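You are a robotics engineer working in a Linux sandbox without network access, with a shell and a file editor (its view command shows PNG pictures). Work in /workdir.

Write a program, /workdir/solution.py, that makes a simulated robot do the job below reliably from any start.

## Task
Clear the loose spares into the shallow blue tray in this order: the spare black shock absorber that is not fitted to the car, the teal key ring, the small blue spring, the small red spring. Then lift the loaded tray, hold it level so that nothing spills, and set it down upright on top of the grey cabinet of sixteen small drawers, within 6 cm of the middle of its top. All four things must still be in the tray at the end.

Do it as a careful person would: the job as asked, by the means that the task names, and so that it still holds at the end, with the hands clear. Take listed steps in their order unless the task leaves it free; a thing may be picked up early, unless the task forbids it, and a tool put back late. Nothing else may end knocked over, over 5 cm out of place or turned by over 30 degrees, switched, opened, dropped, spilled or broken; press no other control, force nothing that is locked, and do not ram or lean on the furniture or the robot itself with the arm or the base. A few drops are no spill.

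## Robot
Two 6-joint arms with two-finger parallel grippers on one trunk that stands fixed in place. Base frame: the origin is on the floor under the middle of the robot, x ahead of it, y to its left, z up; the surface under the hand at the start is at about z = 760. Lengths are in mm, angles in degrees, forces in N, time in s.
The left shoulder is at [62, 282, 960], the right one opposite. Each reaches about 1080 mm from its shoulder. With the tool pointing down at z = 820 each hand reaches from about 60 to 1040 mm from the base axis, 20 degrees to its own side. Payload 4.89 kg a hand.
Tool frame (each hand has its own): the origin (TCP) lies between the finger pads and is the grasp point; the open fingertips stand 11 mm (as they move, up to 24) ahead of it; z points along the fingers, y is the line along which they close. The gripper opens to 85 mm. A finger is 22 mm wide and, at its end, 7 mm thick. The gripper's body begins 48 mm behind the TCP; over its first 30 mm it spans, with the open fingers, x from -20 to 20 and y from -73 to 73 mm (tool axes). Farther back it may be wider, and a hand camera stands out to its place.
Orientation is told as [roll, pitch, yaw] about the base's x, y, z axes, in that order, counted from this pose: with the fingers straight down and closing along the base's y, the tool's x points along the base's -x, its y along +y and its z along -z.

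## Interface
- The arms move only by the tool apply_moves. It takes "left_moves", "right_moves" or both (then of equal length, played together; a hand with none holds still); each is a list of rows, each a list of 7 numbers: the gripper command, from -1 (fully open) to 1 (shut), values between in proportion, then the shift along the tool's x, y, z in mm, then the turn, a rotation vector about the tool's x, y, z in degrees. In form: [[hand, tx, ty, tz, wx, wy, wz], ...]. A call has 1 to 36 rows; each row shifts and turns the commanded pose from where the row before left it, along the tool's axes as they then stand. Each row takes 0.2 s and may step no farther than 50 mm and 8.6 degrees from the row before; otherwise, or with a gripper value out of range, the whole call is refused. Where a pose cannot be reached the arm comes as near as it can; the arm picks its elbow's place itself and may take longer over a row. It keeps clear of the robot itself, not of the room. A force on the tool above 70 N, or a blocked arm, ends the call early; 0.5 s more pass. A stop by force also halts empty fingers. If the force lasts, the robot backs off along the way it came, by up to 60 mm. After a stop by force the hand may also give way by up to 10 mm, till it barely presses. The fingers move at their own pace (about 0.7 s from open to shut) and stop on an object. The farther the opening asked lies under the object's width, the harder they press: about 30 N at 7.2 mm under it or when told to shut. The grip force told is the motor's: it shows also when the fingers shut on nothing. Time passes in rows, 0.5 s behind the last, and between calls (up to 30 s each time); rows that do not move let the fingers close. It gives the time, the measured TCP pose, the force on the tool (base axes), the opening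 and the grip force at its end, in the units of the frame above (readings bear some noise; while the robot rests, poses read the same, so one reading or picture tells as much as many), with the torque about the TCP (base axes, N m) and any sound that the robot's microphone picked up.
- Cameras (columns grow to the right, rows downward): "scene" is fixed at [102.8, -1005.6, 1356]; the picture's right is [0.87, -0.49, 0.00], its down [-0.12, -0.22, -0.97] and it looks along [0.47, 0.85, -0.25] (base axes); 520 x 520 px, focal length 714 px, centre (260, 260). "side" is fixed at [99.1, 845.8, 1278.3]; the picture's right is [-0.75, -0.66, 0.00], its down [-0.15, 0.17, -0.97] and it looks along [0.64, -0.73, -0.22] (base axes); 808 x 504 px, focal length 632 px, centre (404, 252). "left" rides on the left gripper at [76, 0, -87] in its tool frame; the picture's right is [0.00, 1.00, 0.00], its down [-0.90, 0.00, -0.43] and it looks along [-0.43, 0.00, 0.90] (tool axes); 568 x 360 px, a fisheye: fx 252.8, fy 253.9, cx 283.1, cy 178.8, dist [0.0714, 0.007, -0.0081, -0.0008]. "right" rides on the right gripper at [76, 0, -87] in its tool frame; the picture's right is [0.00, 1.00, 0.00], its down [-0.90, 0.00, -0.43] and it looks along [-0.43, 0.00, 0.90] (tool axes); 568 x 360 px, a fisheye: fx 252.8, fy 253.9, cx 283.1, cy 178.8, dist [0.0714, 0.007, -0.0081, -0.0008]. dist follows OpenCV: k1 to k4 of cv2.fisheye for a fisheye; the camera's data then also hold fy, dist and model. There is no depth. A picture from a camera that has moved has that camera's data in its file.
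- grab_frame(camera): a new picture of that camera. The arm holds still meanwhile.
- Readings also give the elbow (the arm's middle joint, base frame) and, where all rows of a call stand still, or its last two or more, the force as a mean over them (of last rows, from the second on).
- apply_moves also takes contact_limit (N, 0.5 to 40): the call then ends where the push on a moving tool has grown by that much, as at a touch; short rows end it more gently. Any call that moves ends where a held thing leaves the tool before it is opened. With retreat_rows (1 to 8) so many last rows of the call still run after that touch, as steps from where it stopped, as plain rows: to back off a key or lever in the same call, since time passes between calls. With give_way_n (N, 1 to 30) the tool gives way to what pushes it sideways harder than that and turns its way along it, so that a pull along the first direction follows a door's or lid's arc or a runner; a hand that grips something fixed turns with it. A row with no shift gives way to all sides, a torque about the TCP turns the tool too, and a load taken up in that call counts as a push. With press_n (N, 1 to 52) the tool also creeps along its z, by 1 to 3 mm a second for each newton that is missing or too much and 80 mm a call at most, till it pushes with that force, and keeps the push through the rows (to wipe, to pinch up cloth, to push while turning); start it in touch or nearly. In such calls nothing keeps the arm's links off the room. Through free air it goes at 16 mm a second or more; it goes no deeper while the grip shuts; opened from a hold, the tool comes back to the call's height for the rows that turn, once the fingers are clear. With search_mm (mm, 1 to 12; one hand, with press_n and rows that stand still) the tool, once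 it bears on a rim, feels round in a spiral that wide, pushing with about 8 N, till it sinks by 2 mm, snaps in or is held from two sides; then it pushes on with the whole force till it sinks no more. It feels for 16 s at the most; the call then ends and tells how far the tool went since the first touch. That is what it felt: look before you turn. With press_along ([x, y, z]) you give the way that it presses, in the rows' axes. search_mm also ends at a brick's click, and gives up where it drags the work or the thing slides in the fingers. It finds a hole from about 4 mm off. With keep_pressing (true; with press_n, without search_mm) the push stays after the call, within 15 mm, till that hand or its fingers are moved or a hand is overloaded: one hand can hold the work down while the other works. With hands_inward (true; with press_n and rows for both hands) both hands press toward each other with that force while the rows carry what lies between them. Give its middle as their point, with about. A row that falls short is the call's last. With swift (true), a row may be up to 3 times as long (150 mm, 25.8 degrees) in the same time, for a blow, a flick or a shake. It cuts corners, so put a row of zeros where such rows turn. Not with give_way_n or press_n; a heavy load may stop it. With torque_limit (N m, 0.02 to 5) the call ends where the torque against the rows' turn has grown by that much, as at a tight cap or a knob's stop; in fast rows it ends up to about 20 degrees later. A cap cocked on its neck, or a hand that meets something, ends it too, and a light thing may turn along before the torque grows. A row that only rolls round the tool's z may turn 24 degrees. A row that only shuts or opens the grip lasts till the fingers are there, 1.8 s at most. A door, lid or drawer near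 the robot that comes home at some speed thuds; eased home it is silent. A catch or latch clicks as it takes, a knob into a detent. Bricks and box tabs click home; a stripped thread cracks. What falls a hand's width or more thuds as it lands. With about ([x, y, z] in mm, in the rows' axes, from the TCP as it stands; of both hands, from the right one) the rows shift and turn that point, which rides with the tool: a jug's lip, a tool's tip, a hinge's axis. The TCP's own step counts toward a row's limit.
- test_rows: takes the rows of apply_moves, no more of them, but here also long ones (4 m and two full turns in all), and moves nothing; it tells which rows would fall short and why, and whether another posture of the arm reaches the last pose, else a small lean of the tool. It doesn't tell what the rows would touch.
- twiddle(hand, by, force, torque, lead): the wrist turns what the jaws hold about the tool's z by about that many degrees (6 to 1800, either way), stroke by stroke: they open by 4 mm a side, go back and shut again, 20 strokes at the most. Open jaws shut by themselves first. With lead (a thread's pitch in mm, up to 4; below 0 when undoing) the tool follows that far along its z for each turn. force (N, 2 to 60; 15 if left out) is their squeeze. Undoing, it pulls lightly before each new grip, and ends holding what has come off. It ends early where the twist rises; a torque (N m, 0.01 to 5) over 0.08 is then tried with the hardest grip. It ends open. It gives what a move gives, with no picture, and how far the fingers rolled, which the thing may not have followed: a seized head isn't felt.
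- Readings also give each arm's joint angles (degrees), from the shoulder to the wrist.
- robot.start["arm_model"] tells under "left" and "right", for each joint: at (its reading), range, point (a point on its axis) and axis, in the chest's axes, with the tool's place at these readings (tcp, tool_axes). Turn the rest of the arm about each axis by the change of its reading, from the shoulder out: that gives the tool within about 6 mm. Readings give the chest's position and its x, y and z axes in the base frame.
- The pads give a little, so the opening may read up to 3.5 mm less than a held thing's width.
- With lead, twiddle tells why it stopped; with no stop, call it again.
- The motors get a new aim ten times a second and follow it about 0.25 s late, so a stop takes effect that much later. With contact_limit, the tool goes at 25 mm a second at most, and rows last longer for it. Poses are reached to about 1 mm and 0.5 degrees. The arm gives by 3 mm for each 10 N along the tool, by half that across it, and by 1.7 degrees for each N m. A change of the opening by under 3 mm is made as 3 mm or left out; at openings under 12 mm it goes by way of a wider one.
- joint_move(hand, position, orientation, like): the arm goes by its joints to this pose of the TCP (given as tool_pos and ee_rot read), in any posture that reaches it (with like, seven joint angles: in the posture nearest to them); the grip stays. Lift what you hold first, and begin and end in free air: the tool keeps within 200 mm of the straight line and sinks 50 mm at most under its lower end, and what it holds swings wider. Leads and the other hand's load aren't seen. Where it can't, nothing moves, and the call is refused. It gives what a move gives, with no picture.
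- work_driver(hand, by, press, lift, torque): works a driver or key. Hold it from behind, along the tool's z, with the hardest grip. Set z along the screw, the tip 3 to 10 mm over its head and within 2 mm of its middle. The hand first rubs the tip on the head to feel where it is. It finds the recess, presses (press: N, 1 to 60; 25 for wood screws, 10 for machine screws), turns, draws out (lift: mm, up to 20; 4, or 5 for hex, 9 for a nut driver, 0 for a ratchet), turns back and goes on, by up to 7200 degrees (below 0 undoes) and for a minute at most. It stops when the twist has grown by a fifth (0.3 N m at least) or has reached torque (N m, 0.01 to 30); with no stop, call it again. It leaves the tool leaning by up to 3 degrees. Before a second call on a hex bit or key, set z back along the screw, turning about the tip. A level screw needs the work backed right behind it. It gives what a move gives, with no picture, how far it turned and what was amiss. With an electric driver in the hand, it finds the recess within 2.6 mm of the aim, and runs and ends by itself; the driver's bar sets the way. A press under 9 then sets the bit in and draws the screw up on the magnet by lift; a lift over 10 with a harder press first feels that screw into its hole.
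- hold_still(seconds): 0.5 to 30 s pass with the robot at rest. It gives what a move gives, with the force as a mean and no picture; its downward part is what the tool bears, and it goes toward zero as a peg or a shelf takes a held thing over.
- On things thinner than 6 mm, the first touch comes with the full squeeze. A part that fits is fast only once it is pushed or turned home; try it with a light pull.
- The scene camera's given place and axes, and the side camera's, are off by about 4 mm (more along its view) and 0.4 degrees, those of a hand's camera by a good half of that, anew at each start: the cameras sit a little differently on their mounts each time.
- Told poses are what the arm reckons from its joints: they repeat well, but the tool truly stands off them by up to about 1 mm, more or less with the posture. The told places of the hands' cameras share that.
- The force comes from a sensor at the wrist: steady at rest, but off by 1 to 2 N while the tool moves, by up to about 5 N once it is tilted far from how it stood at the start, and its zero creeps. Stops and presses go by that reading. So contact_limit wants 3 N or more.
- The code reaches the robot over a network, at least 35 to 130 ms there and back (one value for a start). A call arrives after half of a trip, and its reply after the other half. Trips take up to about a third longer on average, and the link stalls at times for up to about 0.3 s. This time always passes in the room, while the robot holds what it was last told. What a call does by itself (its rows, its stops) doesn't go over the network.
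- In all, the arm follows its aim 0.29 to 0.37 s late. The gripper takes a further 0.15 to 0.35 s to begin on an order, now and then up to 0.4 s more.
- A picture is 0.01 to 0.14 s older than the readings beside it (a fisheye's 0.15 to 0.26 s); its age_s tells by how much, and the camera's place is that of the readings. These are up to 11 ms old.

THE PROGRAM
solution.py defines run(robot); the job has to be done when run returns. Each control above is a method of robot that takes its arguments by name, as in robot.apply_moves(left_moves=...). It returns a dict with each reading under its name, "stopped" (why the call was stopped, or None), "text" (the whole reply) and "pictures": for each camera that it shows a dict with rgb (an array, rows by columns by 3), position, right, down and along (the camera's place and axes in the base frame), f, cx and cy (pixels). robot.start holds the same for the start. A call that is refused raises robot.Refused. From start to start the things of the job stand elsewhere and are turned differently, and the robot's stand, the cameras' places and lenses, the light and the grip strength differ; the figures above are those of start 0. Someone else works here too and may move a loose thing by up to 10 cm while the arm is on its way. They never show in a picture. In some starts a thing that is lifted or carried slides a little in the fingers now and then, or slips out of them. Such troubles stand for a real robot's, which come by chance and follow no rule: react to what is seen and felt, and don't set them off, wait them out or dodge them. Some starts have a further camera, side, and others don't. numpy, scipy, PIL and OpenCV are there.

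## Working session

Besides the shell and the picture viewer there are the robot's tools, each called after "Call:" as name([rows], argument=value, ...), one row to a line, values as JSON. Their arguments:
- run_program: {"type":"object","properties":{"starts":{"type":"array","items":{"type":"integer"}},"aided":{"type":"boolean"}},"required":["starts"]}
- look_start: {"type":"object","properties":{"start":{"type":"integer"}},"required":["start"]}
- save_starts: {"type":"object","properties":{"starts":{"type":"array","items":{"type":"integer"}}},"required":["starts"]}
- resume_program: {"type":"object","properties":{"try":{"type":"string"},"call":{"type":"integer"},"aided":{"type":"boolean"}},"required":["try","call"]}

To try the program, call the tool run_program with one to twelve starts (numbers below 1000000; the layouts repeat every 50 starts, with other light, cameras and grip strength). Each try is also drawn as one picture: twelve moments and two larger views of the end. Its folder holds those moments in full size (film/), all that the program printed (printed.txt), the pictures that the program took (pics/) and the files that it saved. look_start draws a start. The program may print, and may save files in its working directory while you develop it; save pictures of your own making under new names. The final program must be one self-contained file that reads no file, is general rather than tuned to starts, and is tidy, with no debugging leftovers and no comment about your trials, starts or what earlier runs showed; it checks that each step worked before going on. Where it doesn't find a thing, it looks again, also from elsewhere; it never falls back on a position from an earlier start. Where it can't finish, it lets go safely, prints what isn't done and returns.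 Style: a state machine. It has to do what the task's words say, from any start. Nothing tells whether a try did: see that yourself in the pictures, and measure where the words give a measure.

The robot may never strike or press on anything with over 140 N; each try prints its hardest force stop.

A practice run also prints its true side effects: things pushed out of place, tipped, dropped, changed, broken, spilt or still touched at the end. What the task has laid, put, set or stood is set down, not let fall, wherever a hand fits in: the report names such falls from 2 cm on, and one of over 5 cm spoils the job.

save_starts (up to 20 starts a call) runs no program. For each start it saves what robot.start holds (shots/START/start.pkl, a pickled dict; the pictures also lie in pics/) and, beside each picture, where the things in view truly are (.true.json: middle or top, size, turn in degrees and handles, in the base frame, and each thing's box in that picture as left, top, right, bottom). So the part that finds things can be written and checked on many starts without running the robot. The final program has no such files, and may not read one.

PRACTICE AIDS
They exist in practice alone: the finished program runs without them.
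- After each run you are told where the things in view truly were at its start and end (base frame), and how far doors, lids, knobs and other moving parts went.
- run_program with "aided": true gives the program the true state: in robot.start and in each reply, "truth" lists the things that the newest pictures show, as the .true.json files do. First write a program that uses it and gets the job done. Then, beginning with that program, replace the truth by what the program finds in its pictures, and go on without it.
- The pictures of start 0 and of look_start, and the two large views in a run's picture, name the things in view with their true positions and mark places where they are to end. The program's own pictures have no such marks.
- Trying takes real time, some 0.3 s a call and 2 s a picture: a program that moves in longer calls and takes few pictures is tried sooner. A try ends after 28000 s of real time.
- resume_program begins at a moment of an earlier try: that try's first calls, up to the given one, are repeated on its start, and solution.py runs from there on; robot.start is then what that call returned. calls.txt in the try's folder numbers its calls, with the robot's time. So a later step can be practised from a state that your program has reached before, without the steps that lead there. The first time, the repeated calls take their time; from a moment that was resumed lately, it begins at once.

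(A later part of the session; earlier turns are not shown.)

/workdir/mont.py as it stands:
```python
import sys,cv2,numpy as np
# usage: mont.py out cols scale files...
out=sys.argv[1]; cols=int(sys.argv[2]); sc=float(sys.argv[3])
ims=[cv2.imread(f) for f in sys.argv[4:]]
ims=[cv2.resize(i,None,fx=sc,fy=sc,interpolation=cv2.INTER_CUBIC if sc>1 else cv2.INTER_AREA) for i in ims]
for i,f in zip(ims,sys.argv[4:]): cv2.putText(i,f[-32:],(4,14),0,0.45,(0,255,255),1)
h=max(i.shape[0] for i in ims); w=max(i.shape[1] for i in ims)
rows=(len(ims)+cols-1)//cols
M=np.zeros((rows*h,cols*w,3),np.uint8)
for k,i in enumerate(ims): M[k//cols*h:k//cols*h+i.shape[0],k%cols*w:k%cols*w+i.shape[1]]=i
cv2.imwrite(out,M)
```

View /workdir/v/a.png

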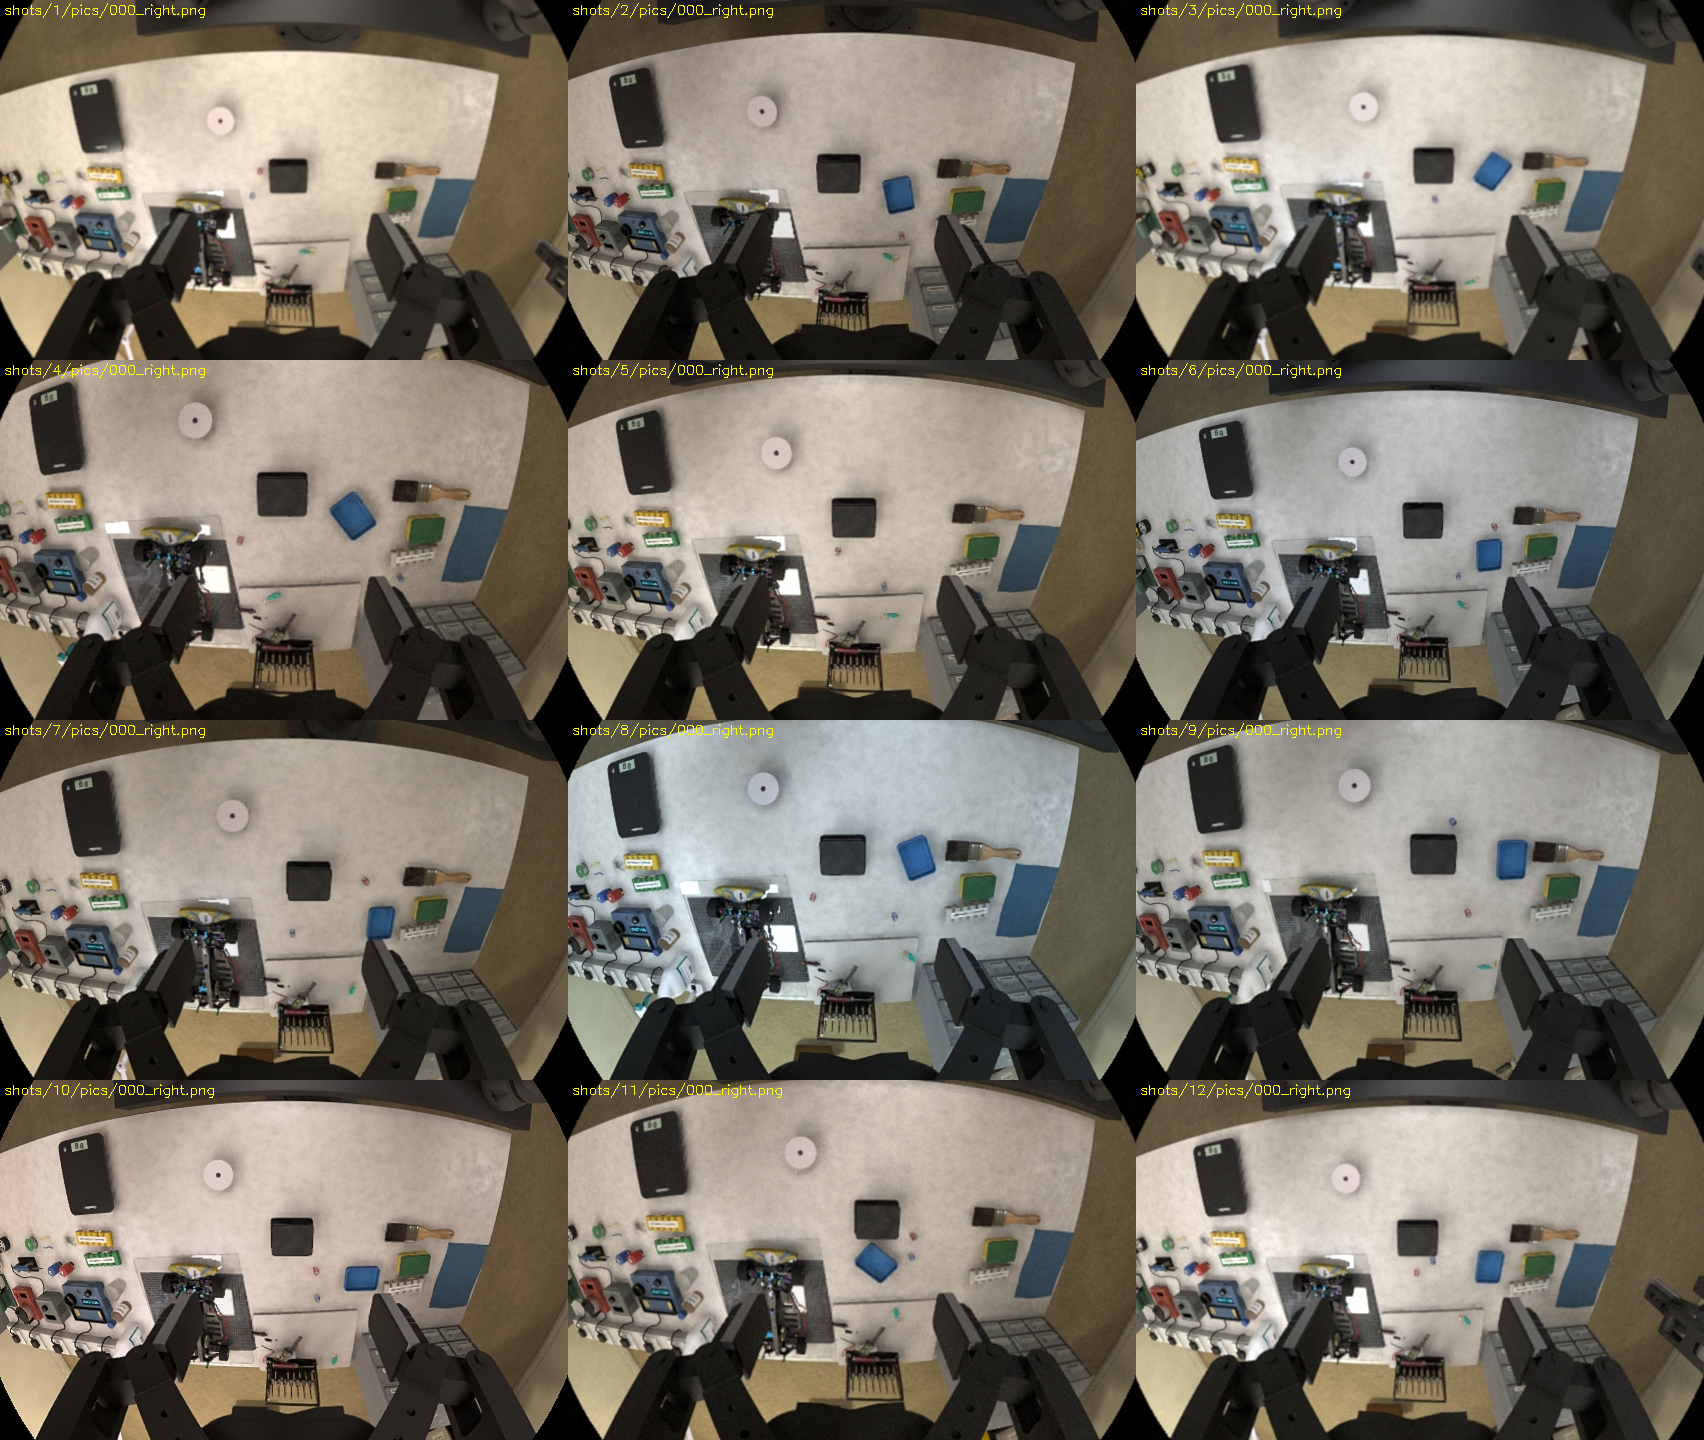

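View /workdir/v/b.png

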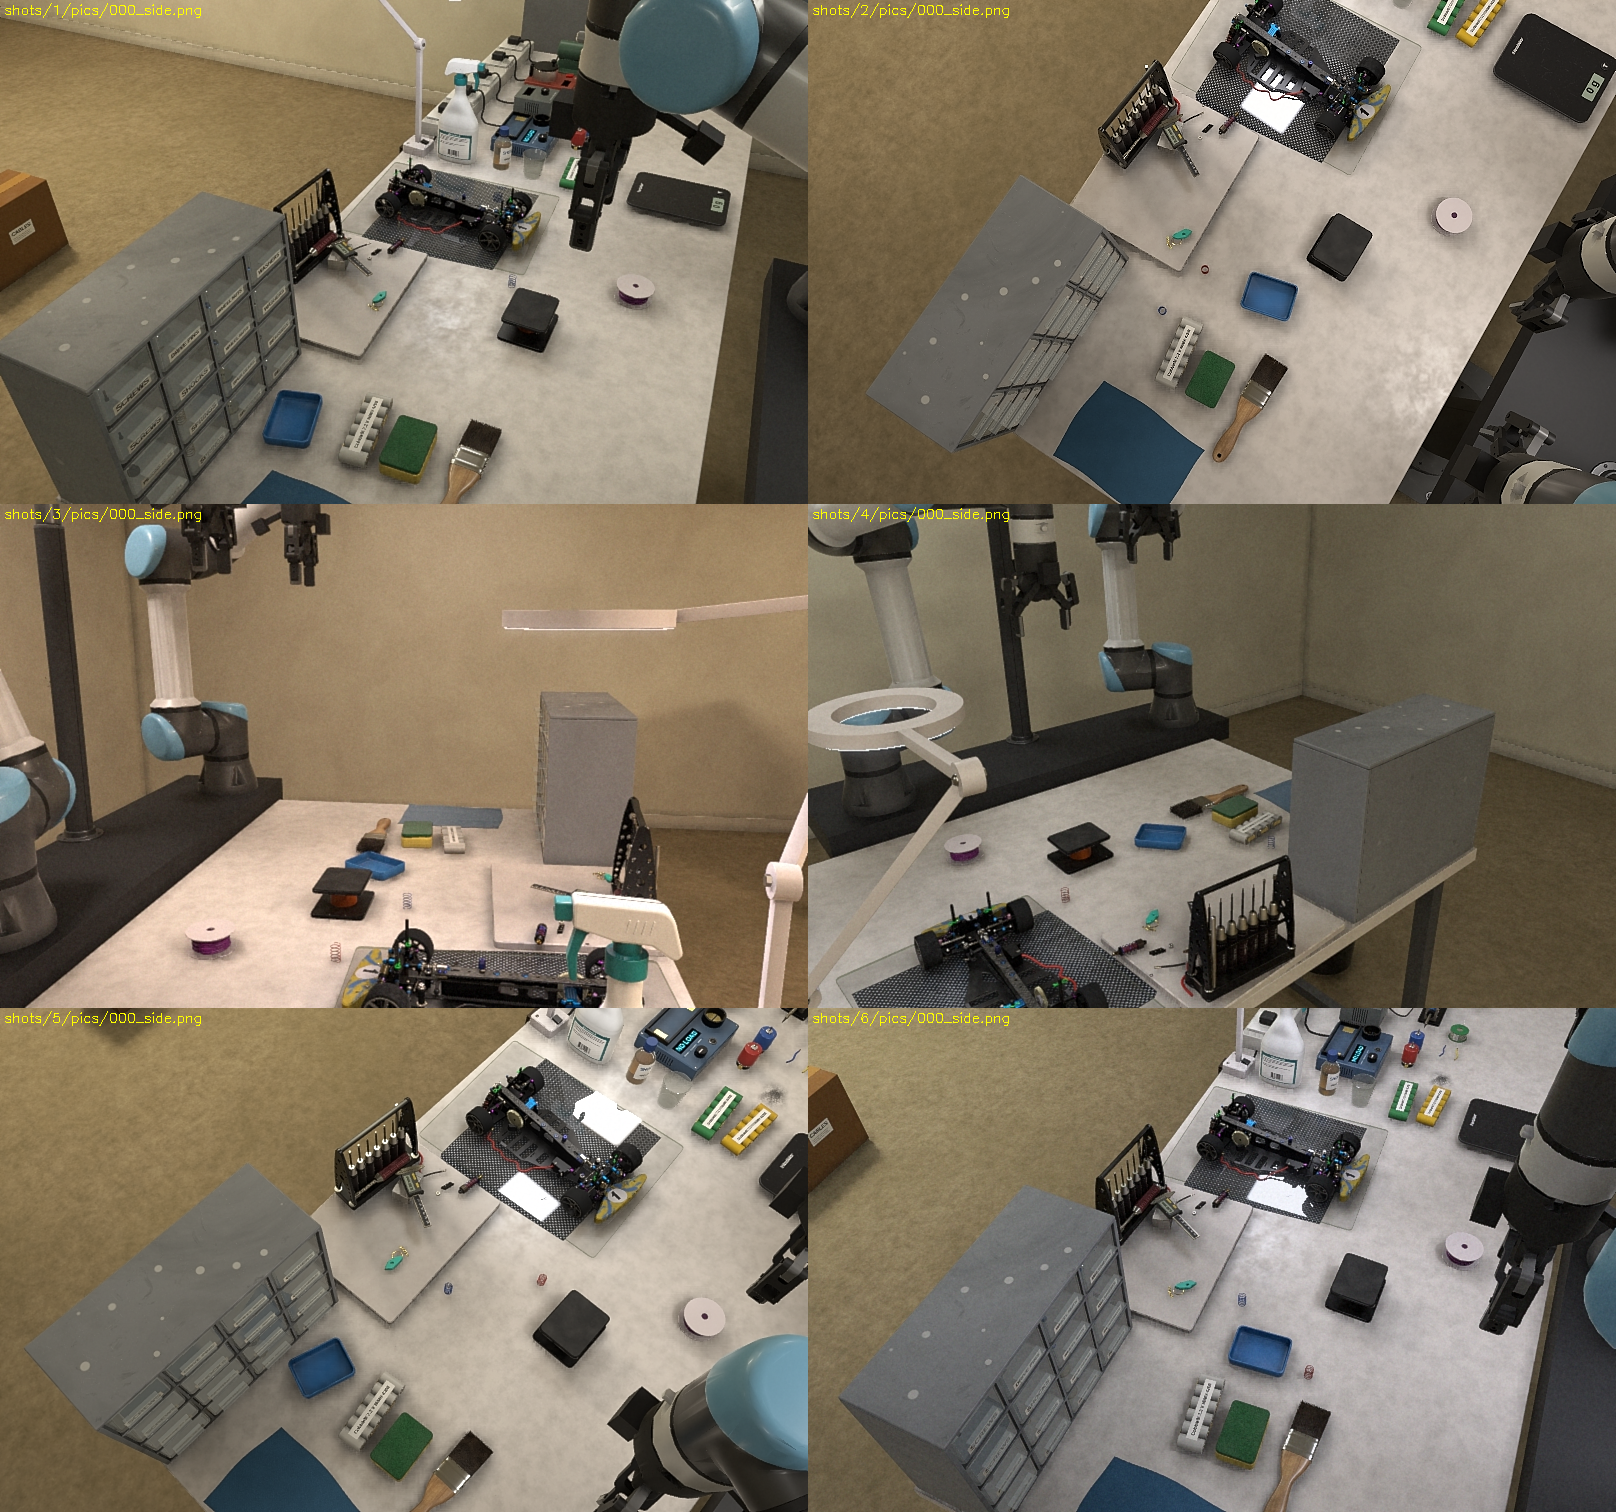

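```bash
cd /workdir; python3 mont.py v/a.png 3 1 shots/{1,2,3,7,13,16,17,20,27}/pics/000_scene.png
```

```text
(no output)
```

View /workdir/v/a.png

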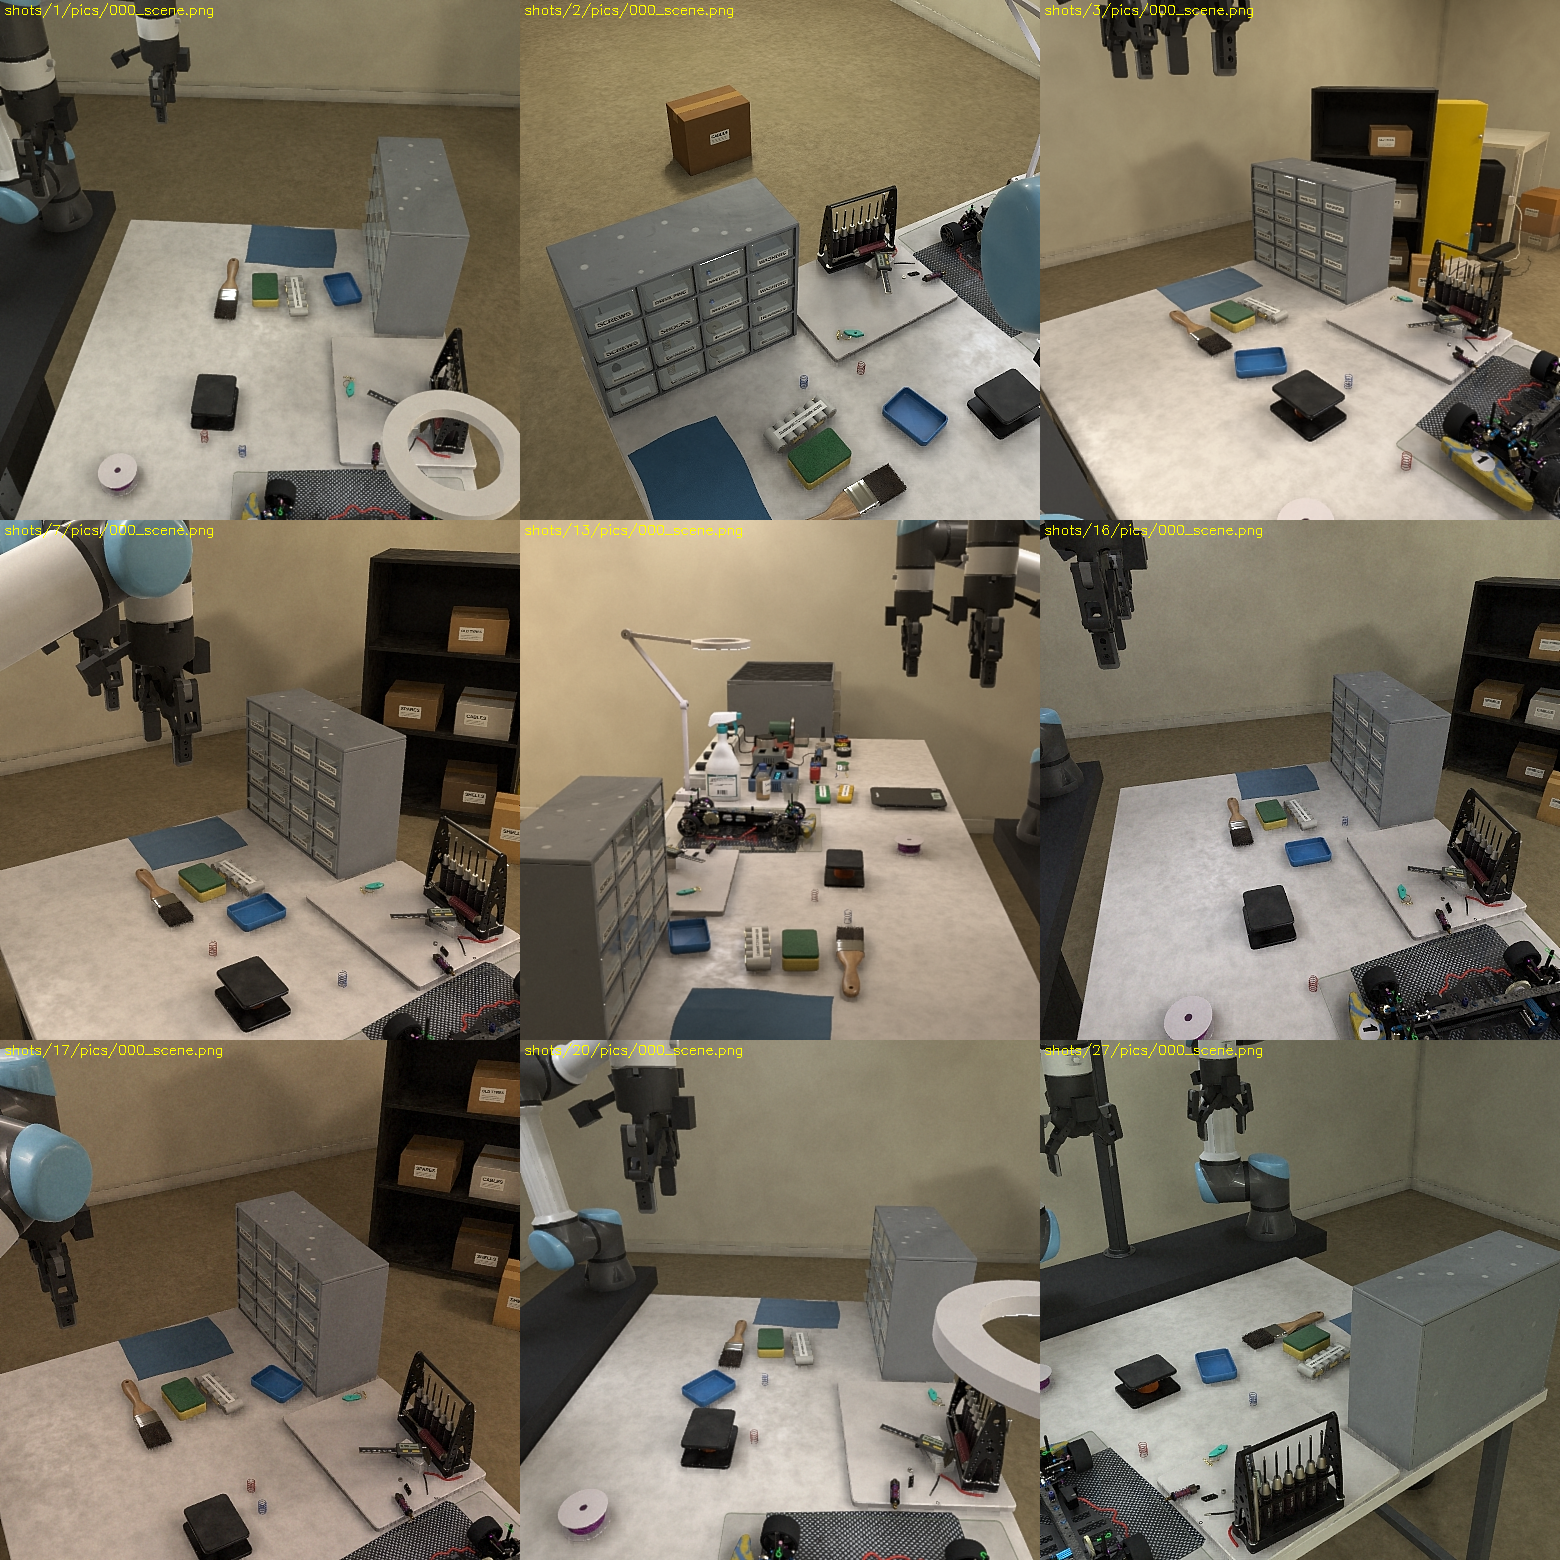

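```bash
cd /workdir; cat > base.py <<'E'
import numpy as np, cv2, pickle
from scipy.spatial.transform import Rotation as Rot
DOWN = np.diag([-1.0, 1.0, -1.0])
def rot_of(rpy): return Rot.from_euler('xyz', rpy, degrees=True).as_matrix() @ DOWN
def pose(r, h): return np.array(r[h+'_tool_pos'], float), rot_of(r[h+'_ee_rot'])
def orient(yaw, lean=0, toward=0):
    a = np.radians(toward)
    return Rot.from_rotvec(np.radians(lean)*np.array([np.sin(a), -np.cos(a), 0])).as_matrix() @ rot_of([0,0,yaw])
def rows_between(p0,R0,p1,R1,g,step=45,turn=8):
    w = Rot.from_matrix(R0.T@R1).as_rotvec()
    n = int(max(1,np.ceil(np.linalg.norm(p1-p0)/step),np.ceil(np.degrees(np.linalg.norm(w))/turn)))
    out=[];R=R0
    for i in range(n):
        out.append([g,*(R.T@((p1-p0)/n)),*np.degrees(w/n)])
        R=R@Rot.from_rotvec(w/n).as_matrix()
    return [[float(v) for v in r] for r in out]
def project(c,P):
    d=np.asarray(P,float)-c['position']
    x,y,z=d@np.asarray(c['right']),d@np.asarray(c['down']),d@np.asarray(c['along'])
    if c.get('model')=='fisheye':
        r=np.hypot(x,y)+1e-9; t=np.arctan2(r,z); k=c['dist']; t2=t*t
        s=t*(1+t2*(k[0]+t2*(k[1]+t2*(k[2]+t2*k[3]))))/r
        return np.stack([c['cx']+c['f']*x*s,c['cy']+c['fy']*y*s],-1)
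    return np.stack([c['cx']+c['f']*x/z,c['cy']+c.get('fy',c['f'])*y/z],-1)
def rays(c,uv):
    uv=np.asarray(uv,float)
    x=(uv[...,0]-c['cx'])/c['f']; y=(uv[...,1]-c['cy'])/c.get('fy',c['f'])
    if c.get('model')=='fisheye':
        d=np.hypot(x,y)+1e-12; t=d.copy(); k=c['dist']
        for _ in range(12):
            t2=t*t; t=d/(1+t2*(k[0]+t2*(k[1]+t2*(k[2]+t2*k[3]))))
        x,y,z=x*np.sin(t)/d,y*np.sin(t)/d,np.cos(t)
    else: z=np.ones_like(x)
    v=x[...,None]*np.asarray(c['right'])+y[...,None]*np.asarray(c['down'])+z[...,None]*np.asarray(c['along'])
    return v/np.linalg.norm(v,axis=-1,keepdims=True)
def on_plane(c,uv,z):
    v=rays(c,uv); return np.asarray(c['position'])+v*((z-c['position'][2])/v[...,2])[...,None]
def ortho(c,x0,x1,y0,y1,z,res):
    # picture up = +x, picture left = +y
    X,Y=np.meshgrid(np.arange(x1,x0,-res),np.arange(y1,y0,-res),indexing='ij')
    uv=project(c,np.stack([X,Y,np.full_like(X,z,dtype=float)],-1)).astype(np.float32)
    return cv2.remap(c['rgb'],uv[...,0],uv[...,1],cv2.INTER_CUBIC)
def tri(obs):
    A=np.zeros((3,3));b=np.zeros(3)
    for c,uv in obs:
        v=rays(c,np.array(uv,float)); M=np.eye(3)-np.outer(v,v); A+=M; b+=M@c['position']
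    return np.linalg.solve(A,b)
def shot(s): return pickle.load(open(f'shots/{s}/start.pkl','rb'))
E
cat > ex_body.py <<'E'
import time
LOG=[]
def run(robot):
    st={'r':robot.start}
    print(robot.start.get('truth'))
    def go(h,p,R,g=-1):
        p0,R0=pose(st['r'],h)
        rows=rows_between(p0,R0,np.array(p,float),R,g)
        t=time.time()
        r=robot.apply_moves(**{h+'_moves':rows})
        st['r']=r
        print('go',h,p,'->',r[h+'_tool_pos'],r[h+'_ee_rot'],r[h+'_joint angles'],r['stopped'],'pics',list(r['pictures']),r['clock'],round(time.time()-t,1))
        return r
    def pic(c,tag):
        t=time.time()
        r=robot.grab_frame(camera=c)
        LOG.append((tag,c,r['pictures'][c],{k:v for k,v in st['r'].items() if k!='pictures'}))
        print('pic',tag,[k for k in r],round(time.time()-t,1))
    r=go('right',[650,-200,1050],orient(0)); print(r['text']); pic('right','ov1')
    go('right',[800,-200,950],orient(0)); pic('right','ov2')
    go('right',[870,-228,850],orient(0)); pic('right','shock'); pic('side','s'); pic('scene','s')
    go('right',[884,-228,810],orient(0)); pic('right','shock2')
    go('right',[800,-200,950],orient(0))
    go('right',[691,40,950],orient(0)); pic('right','ov3')
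    go('right',[691,40,830],orient(0)); pic('right','red')
    go('right',[586,48,850],orient(-21)); pic('right','tray'); pic('side','s'); pic('scene','s')
    go('right',[586,48,810],orient(-21)); pic('right','tray2')
    go('right',[586,48,950],orient(-21))
    go('right',[450,-250,1100],orient(0))
    go('left',[650,200,1150],orient(0)); pic('left','ov4')
    go('left',[800,315,1200],orient(0,20)); pic('left','cab')
    go('left',[650,200,1150],orient(0))
    go('left',[700,100,950],orient(-10,10,-10));pic('left','ov5')
    go('left',[790,190,830],orient(0));pic('left','blue')
    go('left',[700,100,950],orient(-10,10,-10))
    go('left',[880,50,840],orient(-20,20,-20));pic('left','key'); pic('side','s'); pic('scene','s')
    go('left',[700,100,950],orient(-10,10,-10))
    print(robot.test_rows(left_moves=[[-1,-500,0,0,0,0,0]]))
    for g in (0,0.5,1):
        r=robot.apply_moves(left_moves=[[g,0,0,0,0,0,0]]); st['r']=r; print(r['left_gripper_width'],r['left_finger_force'],r['clock']); pic('left','g%s'%g)
    pickle.dump(LOG,open('log.pkl','wb'))
E
cat base.py ex_body.py > solution.py
```

```text
(no output)
```

Call:
run_program(starts=[0], aided=true)

```text
start 0: the program ran to its end; ended at 38 s after 45 calls; force stops 0; side effects: none; picture: runs/003_start0/film.png
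truly, at the start (base frame, mm): shock absorber middle [884.0, -228.0, 781.0], turned -90.0 degrees; parts tray middle [586.0, 48.0, 770.0], turned -111.0 degrees; key ring middle [908.0, 76.0, 777.0], turned 180.0 degrees; shock spring middle [800.0, 190.0, 772.0], turned -4.0 degrees; shock spring middle [691.0, 40.0, 772.0], turned -150.0 degrees; small parts cabinet top top [985.0, 315.0, 1060.0], turned -90.0 degrees
truly, at the end (base frame, mm): shock absorber middle [884.0, -228.0, 781.0], turned -90.0 degrees; parts tray middle [586.0, 48.0, 770.0], turned -111.0 degrees; key ring middle [908.0, 76.0, 777.0], turned 180.0 degrees; shock spring middle [800.0, 190.0, 772.0], turned -4.0 degrees; shock spring middle [691.0, 40.0, 772.0], turned -150.0 degrees; small parts cabinet top top [985.0, 315.0, 1060.0], turned -90.0 degrees; battery pack middle [718.0, 220.0, 771.0], turned -82.0 degrees; sponge middle [640.0, 230.0, 776.0]; paint brush middle [550.0, 240.0, 768.0], turned -90.0 degrees; lower washers drawer middle [980.0, 169.0, 935.0], slid to 0.0 (shut 0.0, open 125.0); upper washers drawer middle [980.0, 169.0, 1008.0], slid to 0.0 (shut 0.0, open 125.0); upper bearings drawer middle [980.0, 169.0, 862.0], slid to 0.0 (shut 0.0, open 125.0); car work stand middle [560.0, -125.0, 785.0], turned 0.0 degrees; 32 mm spur gear middle [938.0, 280.0, 847.0], turned -90.0 degrees; lower wheel nuts drawer middle [980.0, 266.0, 935.0], slid to 0.0 (shut 0.0, open 125.0); lower bearings drawer middle [980.0, 169.0, 789.0], slid to 0.0 (shut 0.0, open 125.0)
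truly, parts that move: front right car wheel turns from 0 (shut) to 360 (open) degrees: -0 at the start, -0 to -0 on the way, -0 at the end; right steering hub turns from -18 (shut) to 18 (open) degrees: -0 at the start, -0 to -0 on the way, -0 at the end; front suspension arm turns from 0 (shut) to 6 (open) degrees: -0 at the start, -0 to -0 on the way, -0 at the end; front suspension arm turns from 0 (shut) to 6 (open) degrees: -0 at the start, -0 to -0 on the way, -0 at the end; front left car wheel turns from 0 (shut) to 360 (open) degrees: -0 at the start, -0 to -0 on the way, -0 at the end; left steering hub turns from -18 (shut) to 18 (open) degrees: -0 at the start, -0 to -0 on the way, -0 at the end; front suspension arm turns from 0 (shut) to 6 (open) degrees: -0 at the start, -0 to -0 on the way, -0 at the end; rear right car wheel turns from 0 (shut) to 360 (open) degrees: -0 at the start, -0 to -0 on the way, -0 at the end
1.0, 'tilt': 0, 'foot_top_z': [760.0, 780.0]}, {'name': 'key ring', 'centre': [908.0, 76.0, 777.0], 'size': [57.0, 23.0, 7.0], 'yaw': 180.0, 'tilt': 0, 'foot_top_z': [773.0, 780.0]}, {'name': 'shock spring', 'centre': [800.0, 190.0, 772.0], 'size': [15.0, 14.0, 24.0], 'yaw': -4.0, 'tilt': 0, 'foot_top_z': [760.0, 784.0]}, {'name': 'shock spring', 'centre': [691.0, 40.0, 772.0], 'size': [15.0, 14.0, 24.0], 'yaw': -150.0, 'tilt': 0, 'foot_top_z': [760.0, 784.0]}, {'name': 'small parts cabinet top', 'top': [985.0, 315.0, 1060.0], 'size': [388.0, 148.0], 'yaw': -90.0}, {'name': 'battery pack', 'centre': [718.0, 220.0, 771.0], 'size': [137.0, 46.0, 23.0], 'yaw': -82.0, 'tilt': 0, 'foot_top_z': [760.0, 783.0]}, {'name': 'sponge', 'centre': [640.0, 230.0, 776.0], 'corners': [[674.0, 188.0, 763.0], [666.0, 277.0, 763.0], [606.0, 272.0, 777.0], [614.0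, 183.0, 789.0]], 'top_z': 792.0}, {'name': 'paint brush', 'centre': [550.0, 240.0, 768.0], 'size': [220.0, 51.0, 17.0], 'yaw': -90.0, 'tilt': 0, 'foot_top_z': [760.0, 777.0], 'handles': [[550.0, 304.0, 768.0]]}, {'name': 'lower washers drawer', 'centre': [980.0, 169.0, 935.0], 'handles': [[897.0, 169.0, 950.0]], 'moves': 'slides', 'axis': [-1.0, 0.0, 0.0], 'now': 0.0, 'shut_open': [0.0, 125.0]}, {'name': 'upper washers drawer', 'centre': [980.0, 169.0, 1008.0], 'handles': [[897.0, 169.0, 1023.0]], 'moves': 'slides', 'axis': [-1.0, 0.0, 0.0], 'now': 0.0, 'shut_open': [0.0, 125.0]}, {'name': 'upper bearings drawer', 'centre': [980.0, 169.0, 862.0], 'handles': [[897.0, 169.0, 877.0]], 'moves': 'slides', 'axis': [-1.0, 0.0, 0.0], 'now': 0.0, 'shut_open': [0.0, 125.0]}, {'name': '10 mm ball bearing', 'centre': [938.0, 183.0, 774.0], 'size': [10.0, 10.0, 4.0], 'yaw': -90.0, 'tilt': 0, 'foot_top_z': [772.0, 776.0]}, {'name': 'car work stand', 'centre': [560.0, -125.0, 785.0], 'size': [90.0, 110.0, 50.0], 'yaw': 0.0, 'tilt': 0, 'foot_top_z': [760.0, 810.0]}, {'name': '32 mm spur gear', 'centre': [938.0, 280.0, 847.0], 'size': [32.0, 32.0, 4.0], 'yaw': -90.0, 'tilt': 0, 'foot_top_z': [845.0, 849.0]}, {'name': 'lower wheel nuts drawer', 'centre': [980.0, 266.0, 935.0], 'handles': [[897.0, 266.0, 950.0]], 'moves': 'slides', 'axis': [-1.0, 0.0, 0.0], 'now': 0.0, 'shut_open': [0.0, 125.0]}], 'pictures': {}}
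42.4 0.1 34.9
pic g0 ['stopped', 'text', 'taken', 'truth', 'pictures'] 0.6
21.6 0.1 36.3
pic g0.5 ['stopped', 'text', 'taken', 'truth', 'pictures'] 0.6
0.0 24.5 37.9
pic g1 ['stopped', 'text', 'taken', 'truth', 'pictures'] 0.6
```

```bash
cd /workdir; ls runs/003_start0 runs/003_start0/*/; cut -c1-330 runs/003_start0/printed.txt | grep -v '^pic' | head -60; head -20 runs/003_start0/calls.txt | cut -c1-200
```

```text
runs/003_start0:
calls.txt
film
film.png
log.pkl
pics
printed.txt
solution.py

runs/003_start0/film/:
00_0s.png
01_6s.png
02_6s.png
03_12s.png
04_14s.png
05_20s.png
06_20s.png
07_26s.png
08_31s.png
09_31s.png
10_36s.png
11_38s.png

runs/003_start0/pics/:
000_left.json
000_left.png
000_right.json
000_right.png
000_scene.json
000_scene.png
000_side.json
000_side.png
002_right.json
002_right.png
004_right.json
004_right.png
007_right.json
007_right.png
008_side.json
008_side.png
009_scene.json
009_scene.png
011_right.json
011_right.png
014_right.json
014_right.png
017_right.json
017_right.png
019_right.json
019_right.png
020_side.json
020_side.png
021_scene.json
021_scene.png
023_right.json
023_right.png
028_left.json
028_left.png
030_left.json
030_left.png
034_left.json
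034_left.png
036_left.json
036_left.png
039_left.json
039_left.png
040_side.json
040_side.png
042_scene.json
042_scene.png
046_left.json
046_left.png
049_left.json
049_left.png
051_left.json
051_left.png
[{'name': 'shock absorber', 'centre': [884.0, -228.0, 781.0], 'size': [61.0, 22.0, 16.0], 'yaw': -90.0, 'tilt': 0, 'foot_top_z': [773.0, 789.0]}, {'name': 'parts tray', 'centre': [586.0, 48.0, 770.0], 'size': [100.0, 75.0, 20.0], 'yaw': -111.0, 'tilt': 0, 'foot_top_z': [760.0, 780.0]}, {'name': 'key ring', 'centre': [908.0, 76.0
go right [650, -200, 1050] -> [649.6, -200.8, 1050.6] [0.0, 0.1, 0.0] [8.1, 17.8, 0.0, 82.8, 100.4, 89.9, 8.1] None pics [] 2.5 1.8
clock: 2.5
left_tool_pos: [478.4, 291.6, 1252.3]
left_ee_rot: [-0.2, -0.1, 0.0]
left_wrist_force: [-0.5, -0.1, 0.2]
left_ft_torque: [0.03, -0.07, -0.01]
left_gripper_width: 85.3
left_finger_force: 0.1
left_joint angles: [-0.9, -8.0, 0.0, 81.1, 73.2, 89.8, -0.9]
left_elbow: [1.0, 411.9, 1381.1]
right_tool_pos: [649.6, -200.8, 1050.6]
right_ee_rot: [0.0, 0.1, 0.0]
right_wrist_force: [0.0, 0.0, 0.2]
right_ft_torque: [-0.01, 0.02, -0.02]
right_gripper_width: 85.3
right_finger_force: 0.0
right_joint angles: [8.1, 17.8, 0.0, 82.8, 100.4, 89.9, 8.1]
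right_elbow: [188.1, -395.0, 1365.0]
right joints allow a turn about the tool's z of: [160.0, -180.0]
chest position: [-0.0, 0.1, 960.0]
chest axes: [[1.0, 0.0, 0.0002], [0.0, 1.0, -0.0001], [-0.0002, 0.0001, 1.0]]
go right [800, -200, 950] -> [800.5, -199.2, 950.2] [0.0, 0.1, 0.0] [6.6, 41.2, 0.0, 61.7, 102.8, 90.0, 6.6] None pics [] 4.3 1.1
go right [870, -228, 850] -> [870.5, -228.2, 850.1] [0.0, 0.1, 0.0] [4.0, 54.8, 0.0, 52.0, 106.7, 90.0, 4.0] None pics [] 5.7 0.9
go right [884, -228, 810] -> [883.8, -227.3, 810.1] [0.0, -0.1, 0.0] [4.0, 59.0, 0.0, 50.0, 109.0, 90.0, 4.0] None pics [] 6.9 0.7
go right [800, -200, 950] -> [799.5, -200.9, 949.4] [0.0, -0.3, 0.0] [6.5, 40.7, 0.0, 62.7, 103.7, 90.0, 6.5] None pics [] 8.5 1.3
go right [691, 40, 950] -> [691.3, 40.2, 949.8] [-0.1, 0.1, 0.0] [26.2, 42.4, 0.0, 59.6, 101.8, 90.0, 26.3] None pics [] 10.4 1.6
go right [691, 40, 830] -> [690.9, 40.0, 830.4] [0.0, 0.2, 0.0] [26.2, 48.2, 0.0, 67.6, 115.6, 89.9, 26.2] None pics [] 11.9 1.3
go right [586, 48, 850] -> [585.9, 47.7, 850.2] [0.3, -0.3, -20.8] [30.7, 37.2, 0.0, 84.8, 122.3, 90.0, 51.5] None pics [] 13.3 1.1
go right [586, 48, 810] -> [585.7, 47.6, 809.5] [-0.3, 0.0, -21.3] [30.8, 40.4, 0.0, 85.8, 126.0, 90.2, 52.0] None pics [] 14.6 0.7
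go right [586, 48, 950] -> [585.9, 48.1, 949.8] [0.2, 0.1, -20.7] [30.6, 31.4, 0.0, 78.2, 109.6, 89.8, 51.4] None pics [] 16.1 1.2
go right [450, -250, 1100] -> [449.1, -249.4, 1100.6] [0.3, -0.3, -0.2] [5.1, -12.1, 0.0, 107.0, 95.2, 89.7, 5.3] None pics [] 18.6 1.9
go left [650, 200, 1150] -> [649.1, 200.0, 1150.3] [-0.1, 0.1, -0.1] [8.1, 17.0, 0.0, 69.2, 86.1, 89.9, 8.0] None pics [] 20.4 1.0
go left [800, 315, 1200] -> [800.9, 315.8, 1200.5] [0.0, -19.8, 0.2] [-2.6, 23.6, 0.0, 59.8, 103.1, 89.2, -2.2] None pics [] 22.1 1.0
go left [650, 200, 1150] -> [649.4, 199.9, 1148.9] [0.1, -0.3, 0.1] [8.2, 16.7, 0.0, 69.9, 86.9, 90.1, 8.4] None pics [] 23.9 1.2
go left [700, 100, 950] -> [699.9, 99.2, 949.8] [-0.3, -9.9, -10.1] [16.1, 29.0, 0.0, 85.2, 124.1, 90.8, 5.9] None pics [] 25.8 1.3
go left [790, 190, 830] -> [790.0, 190.8, 830.8] [0.0, 0.1, 0.1] [7.3, 46.2, 0.0, 71.4, 117.4, 90.0, 7.4] None pics [] 27.4 1.1
go left [700, 100, 950] -> [700.0, 99.4, 949.1] [0.3, -10.4, -10.2] [16.3, 29.0, 0.0, 85.5, 124.8, 91.4, 6.0] None pics [] 29.0 1.1
go left [880, 50, 840] -> [879.3, 51.3, 840.1] [-0.2, -19.5, -19.9] [15.2, 56.5, 0.0, 57.5, 133.4, 88.2, -4.5] None pics [] 30.7 1.2
go left [700, 100, 950] -> [699.7, 99.3, 948.0] [0.2, -10.6, -10.1] [16.3, 29.0, 0.0, 85.8, 125.2, 91.4, 6.1] None pics [] 32.9 1.3
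{'stopped': None, 'text': 'left hand would fall short: row 1 (row 1: joint 3 at its end (1 is at the shoulder); short by 275.0 mm and 0.0 degrees; no clear posture reaches the last pose from here)', 'left hand would fall short': 'row 1 (row 1: joint 3 at its end (1 is at the shoulder); short by 275.0 mm and 0.0 degrees; no clear
42.4 0.1 34.9
21.6 0.1 36.3
0.0 24.5 37.9
1 2.5 s apply_moves
2 2.6 s grab_frame
3 4.3 s apply_moves
4 4.4 s grab_frame
5 5.7 s apply_moves
6 5.8 s grab_frame
7 5.9 s grab_frame
8 6.0 s grab_frame
9 6.9 s apply_moves
10 7.0 s grab_frame
11 8.5 s apply_moves
12 10.4 s apply_moves
13 10.5 s grab_frame
14 11.9 s apply_moves
15 12.0 s grab_frame
16 13.3 s apply_moves
17 13.4 s grab_frame
18 13.5 s grab_frame
19 13.7 s grab_frame
20 14.6 s apply_moves
```

```bash
cd /workdir; P=runs/003_start0/pics; python3 mont.py v/a.png 2 1.6 $P/{002,004,007,011,014,017,019,023}_right.png;  python3 mont.py v/b.png 2 1.6 $P/{028,030,034,036,039,046,049,051}_left.png
```

```text
(no output)
```

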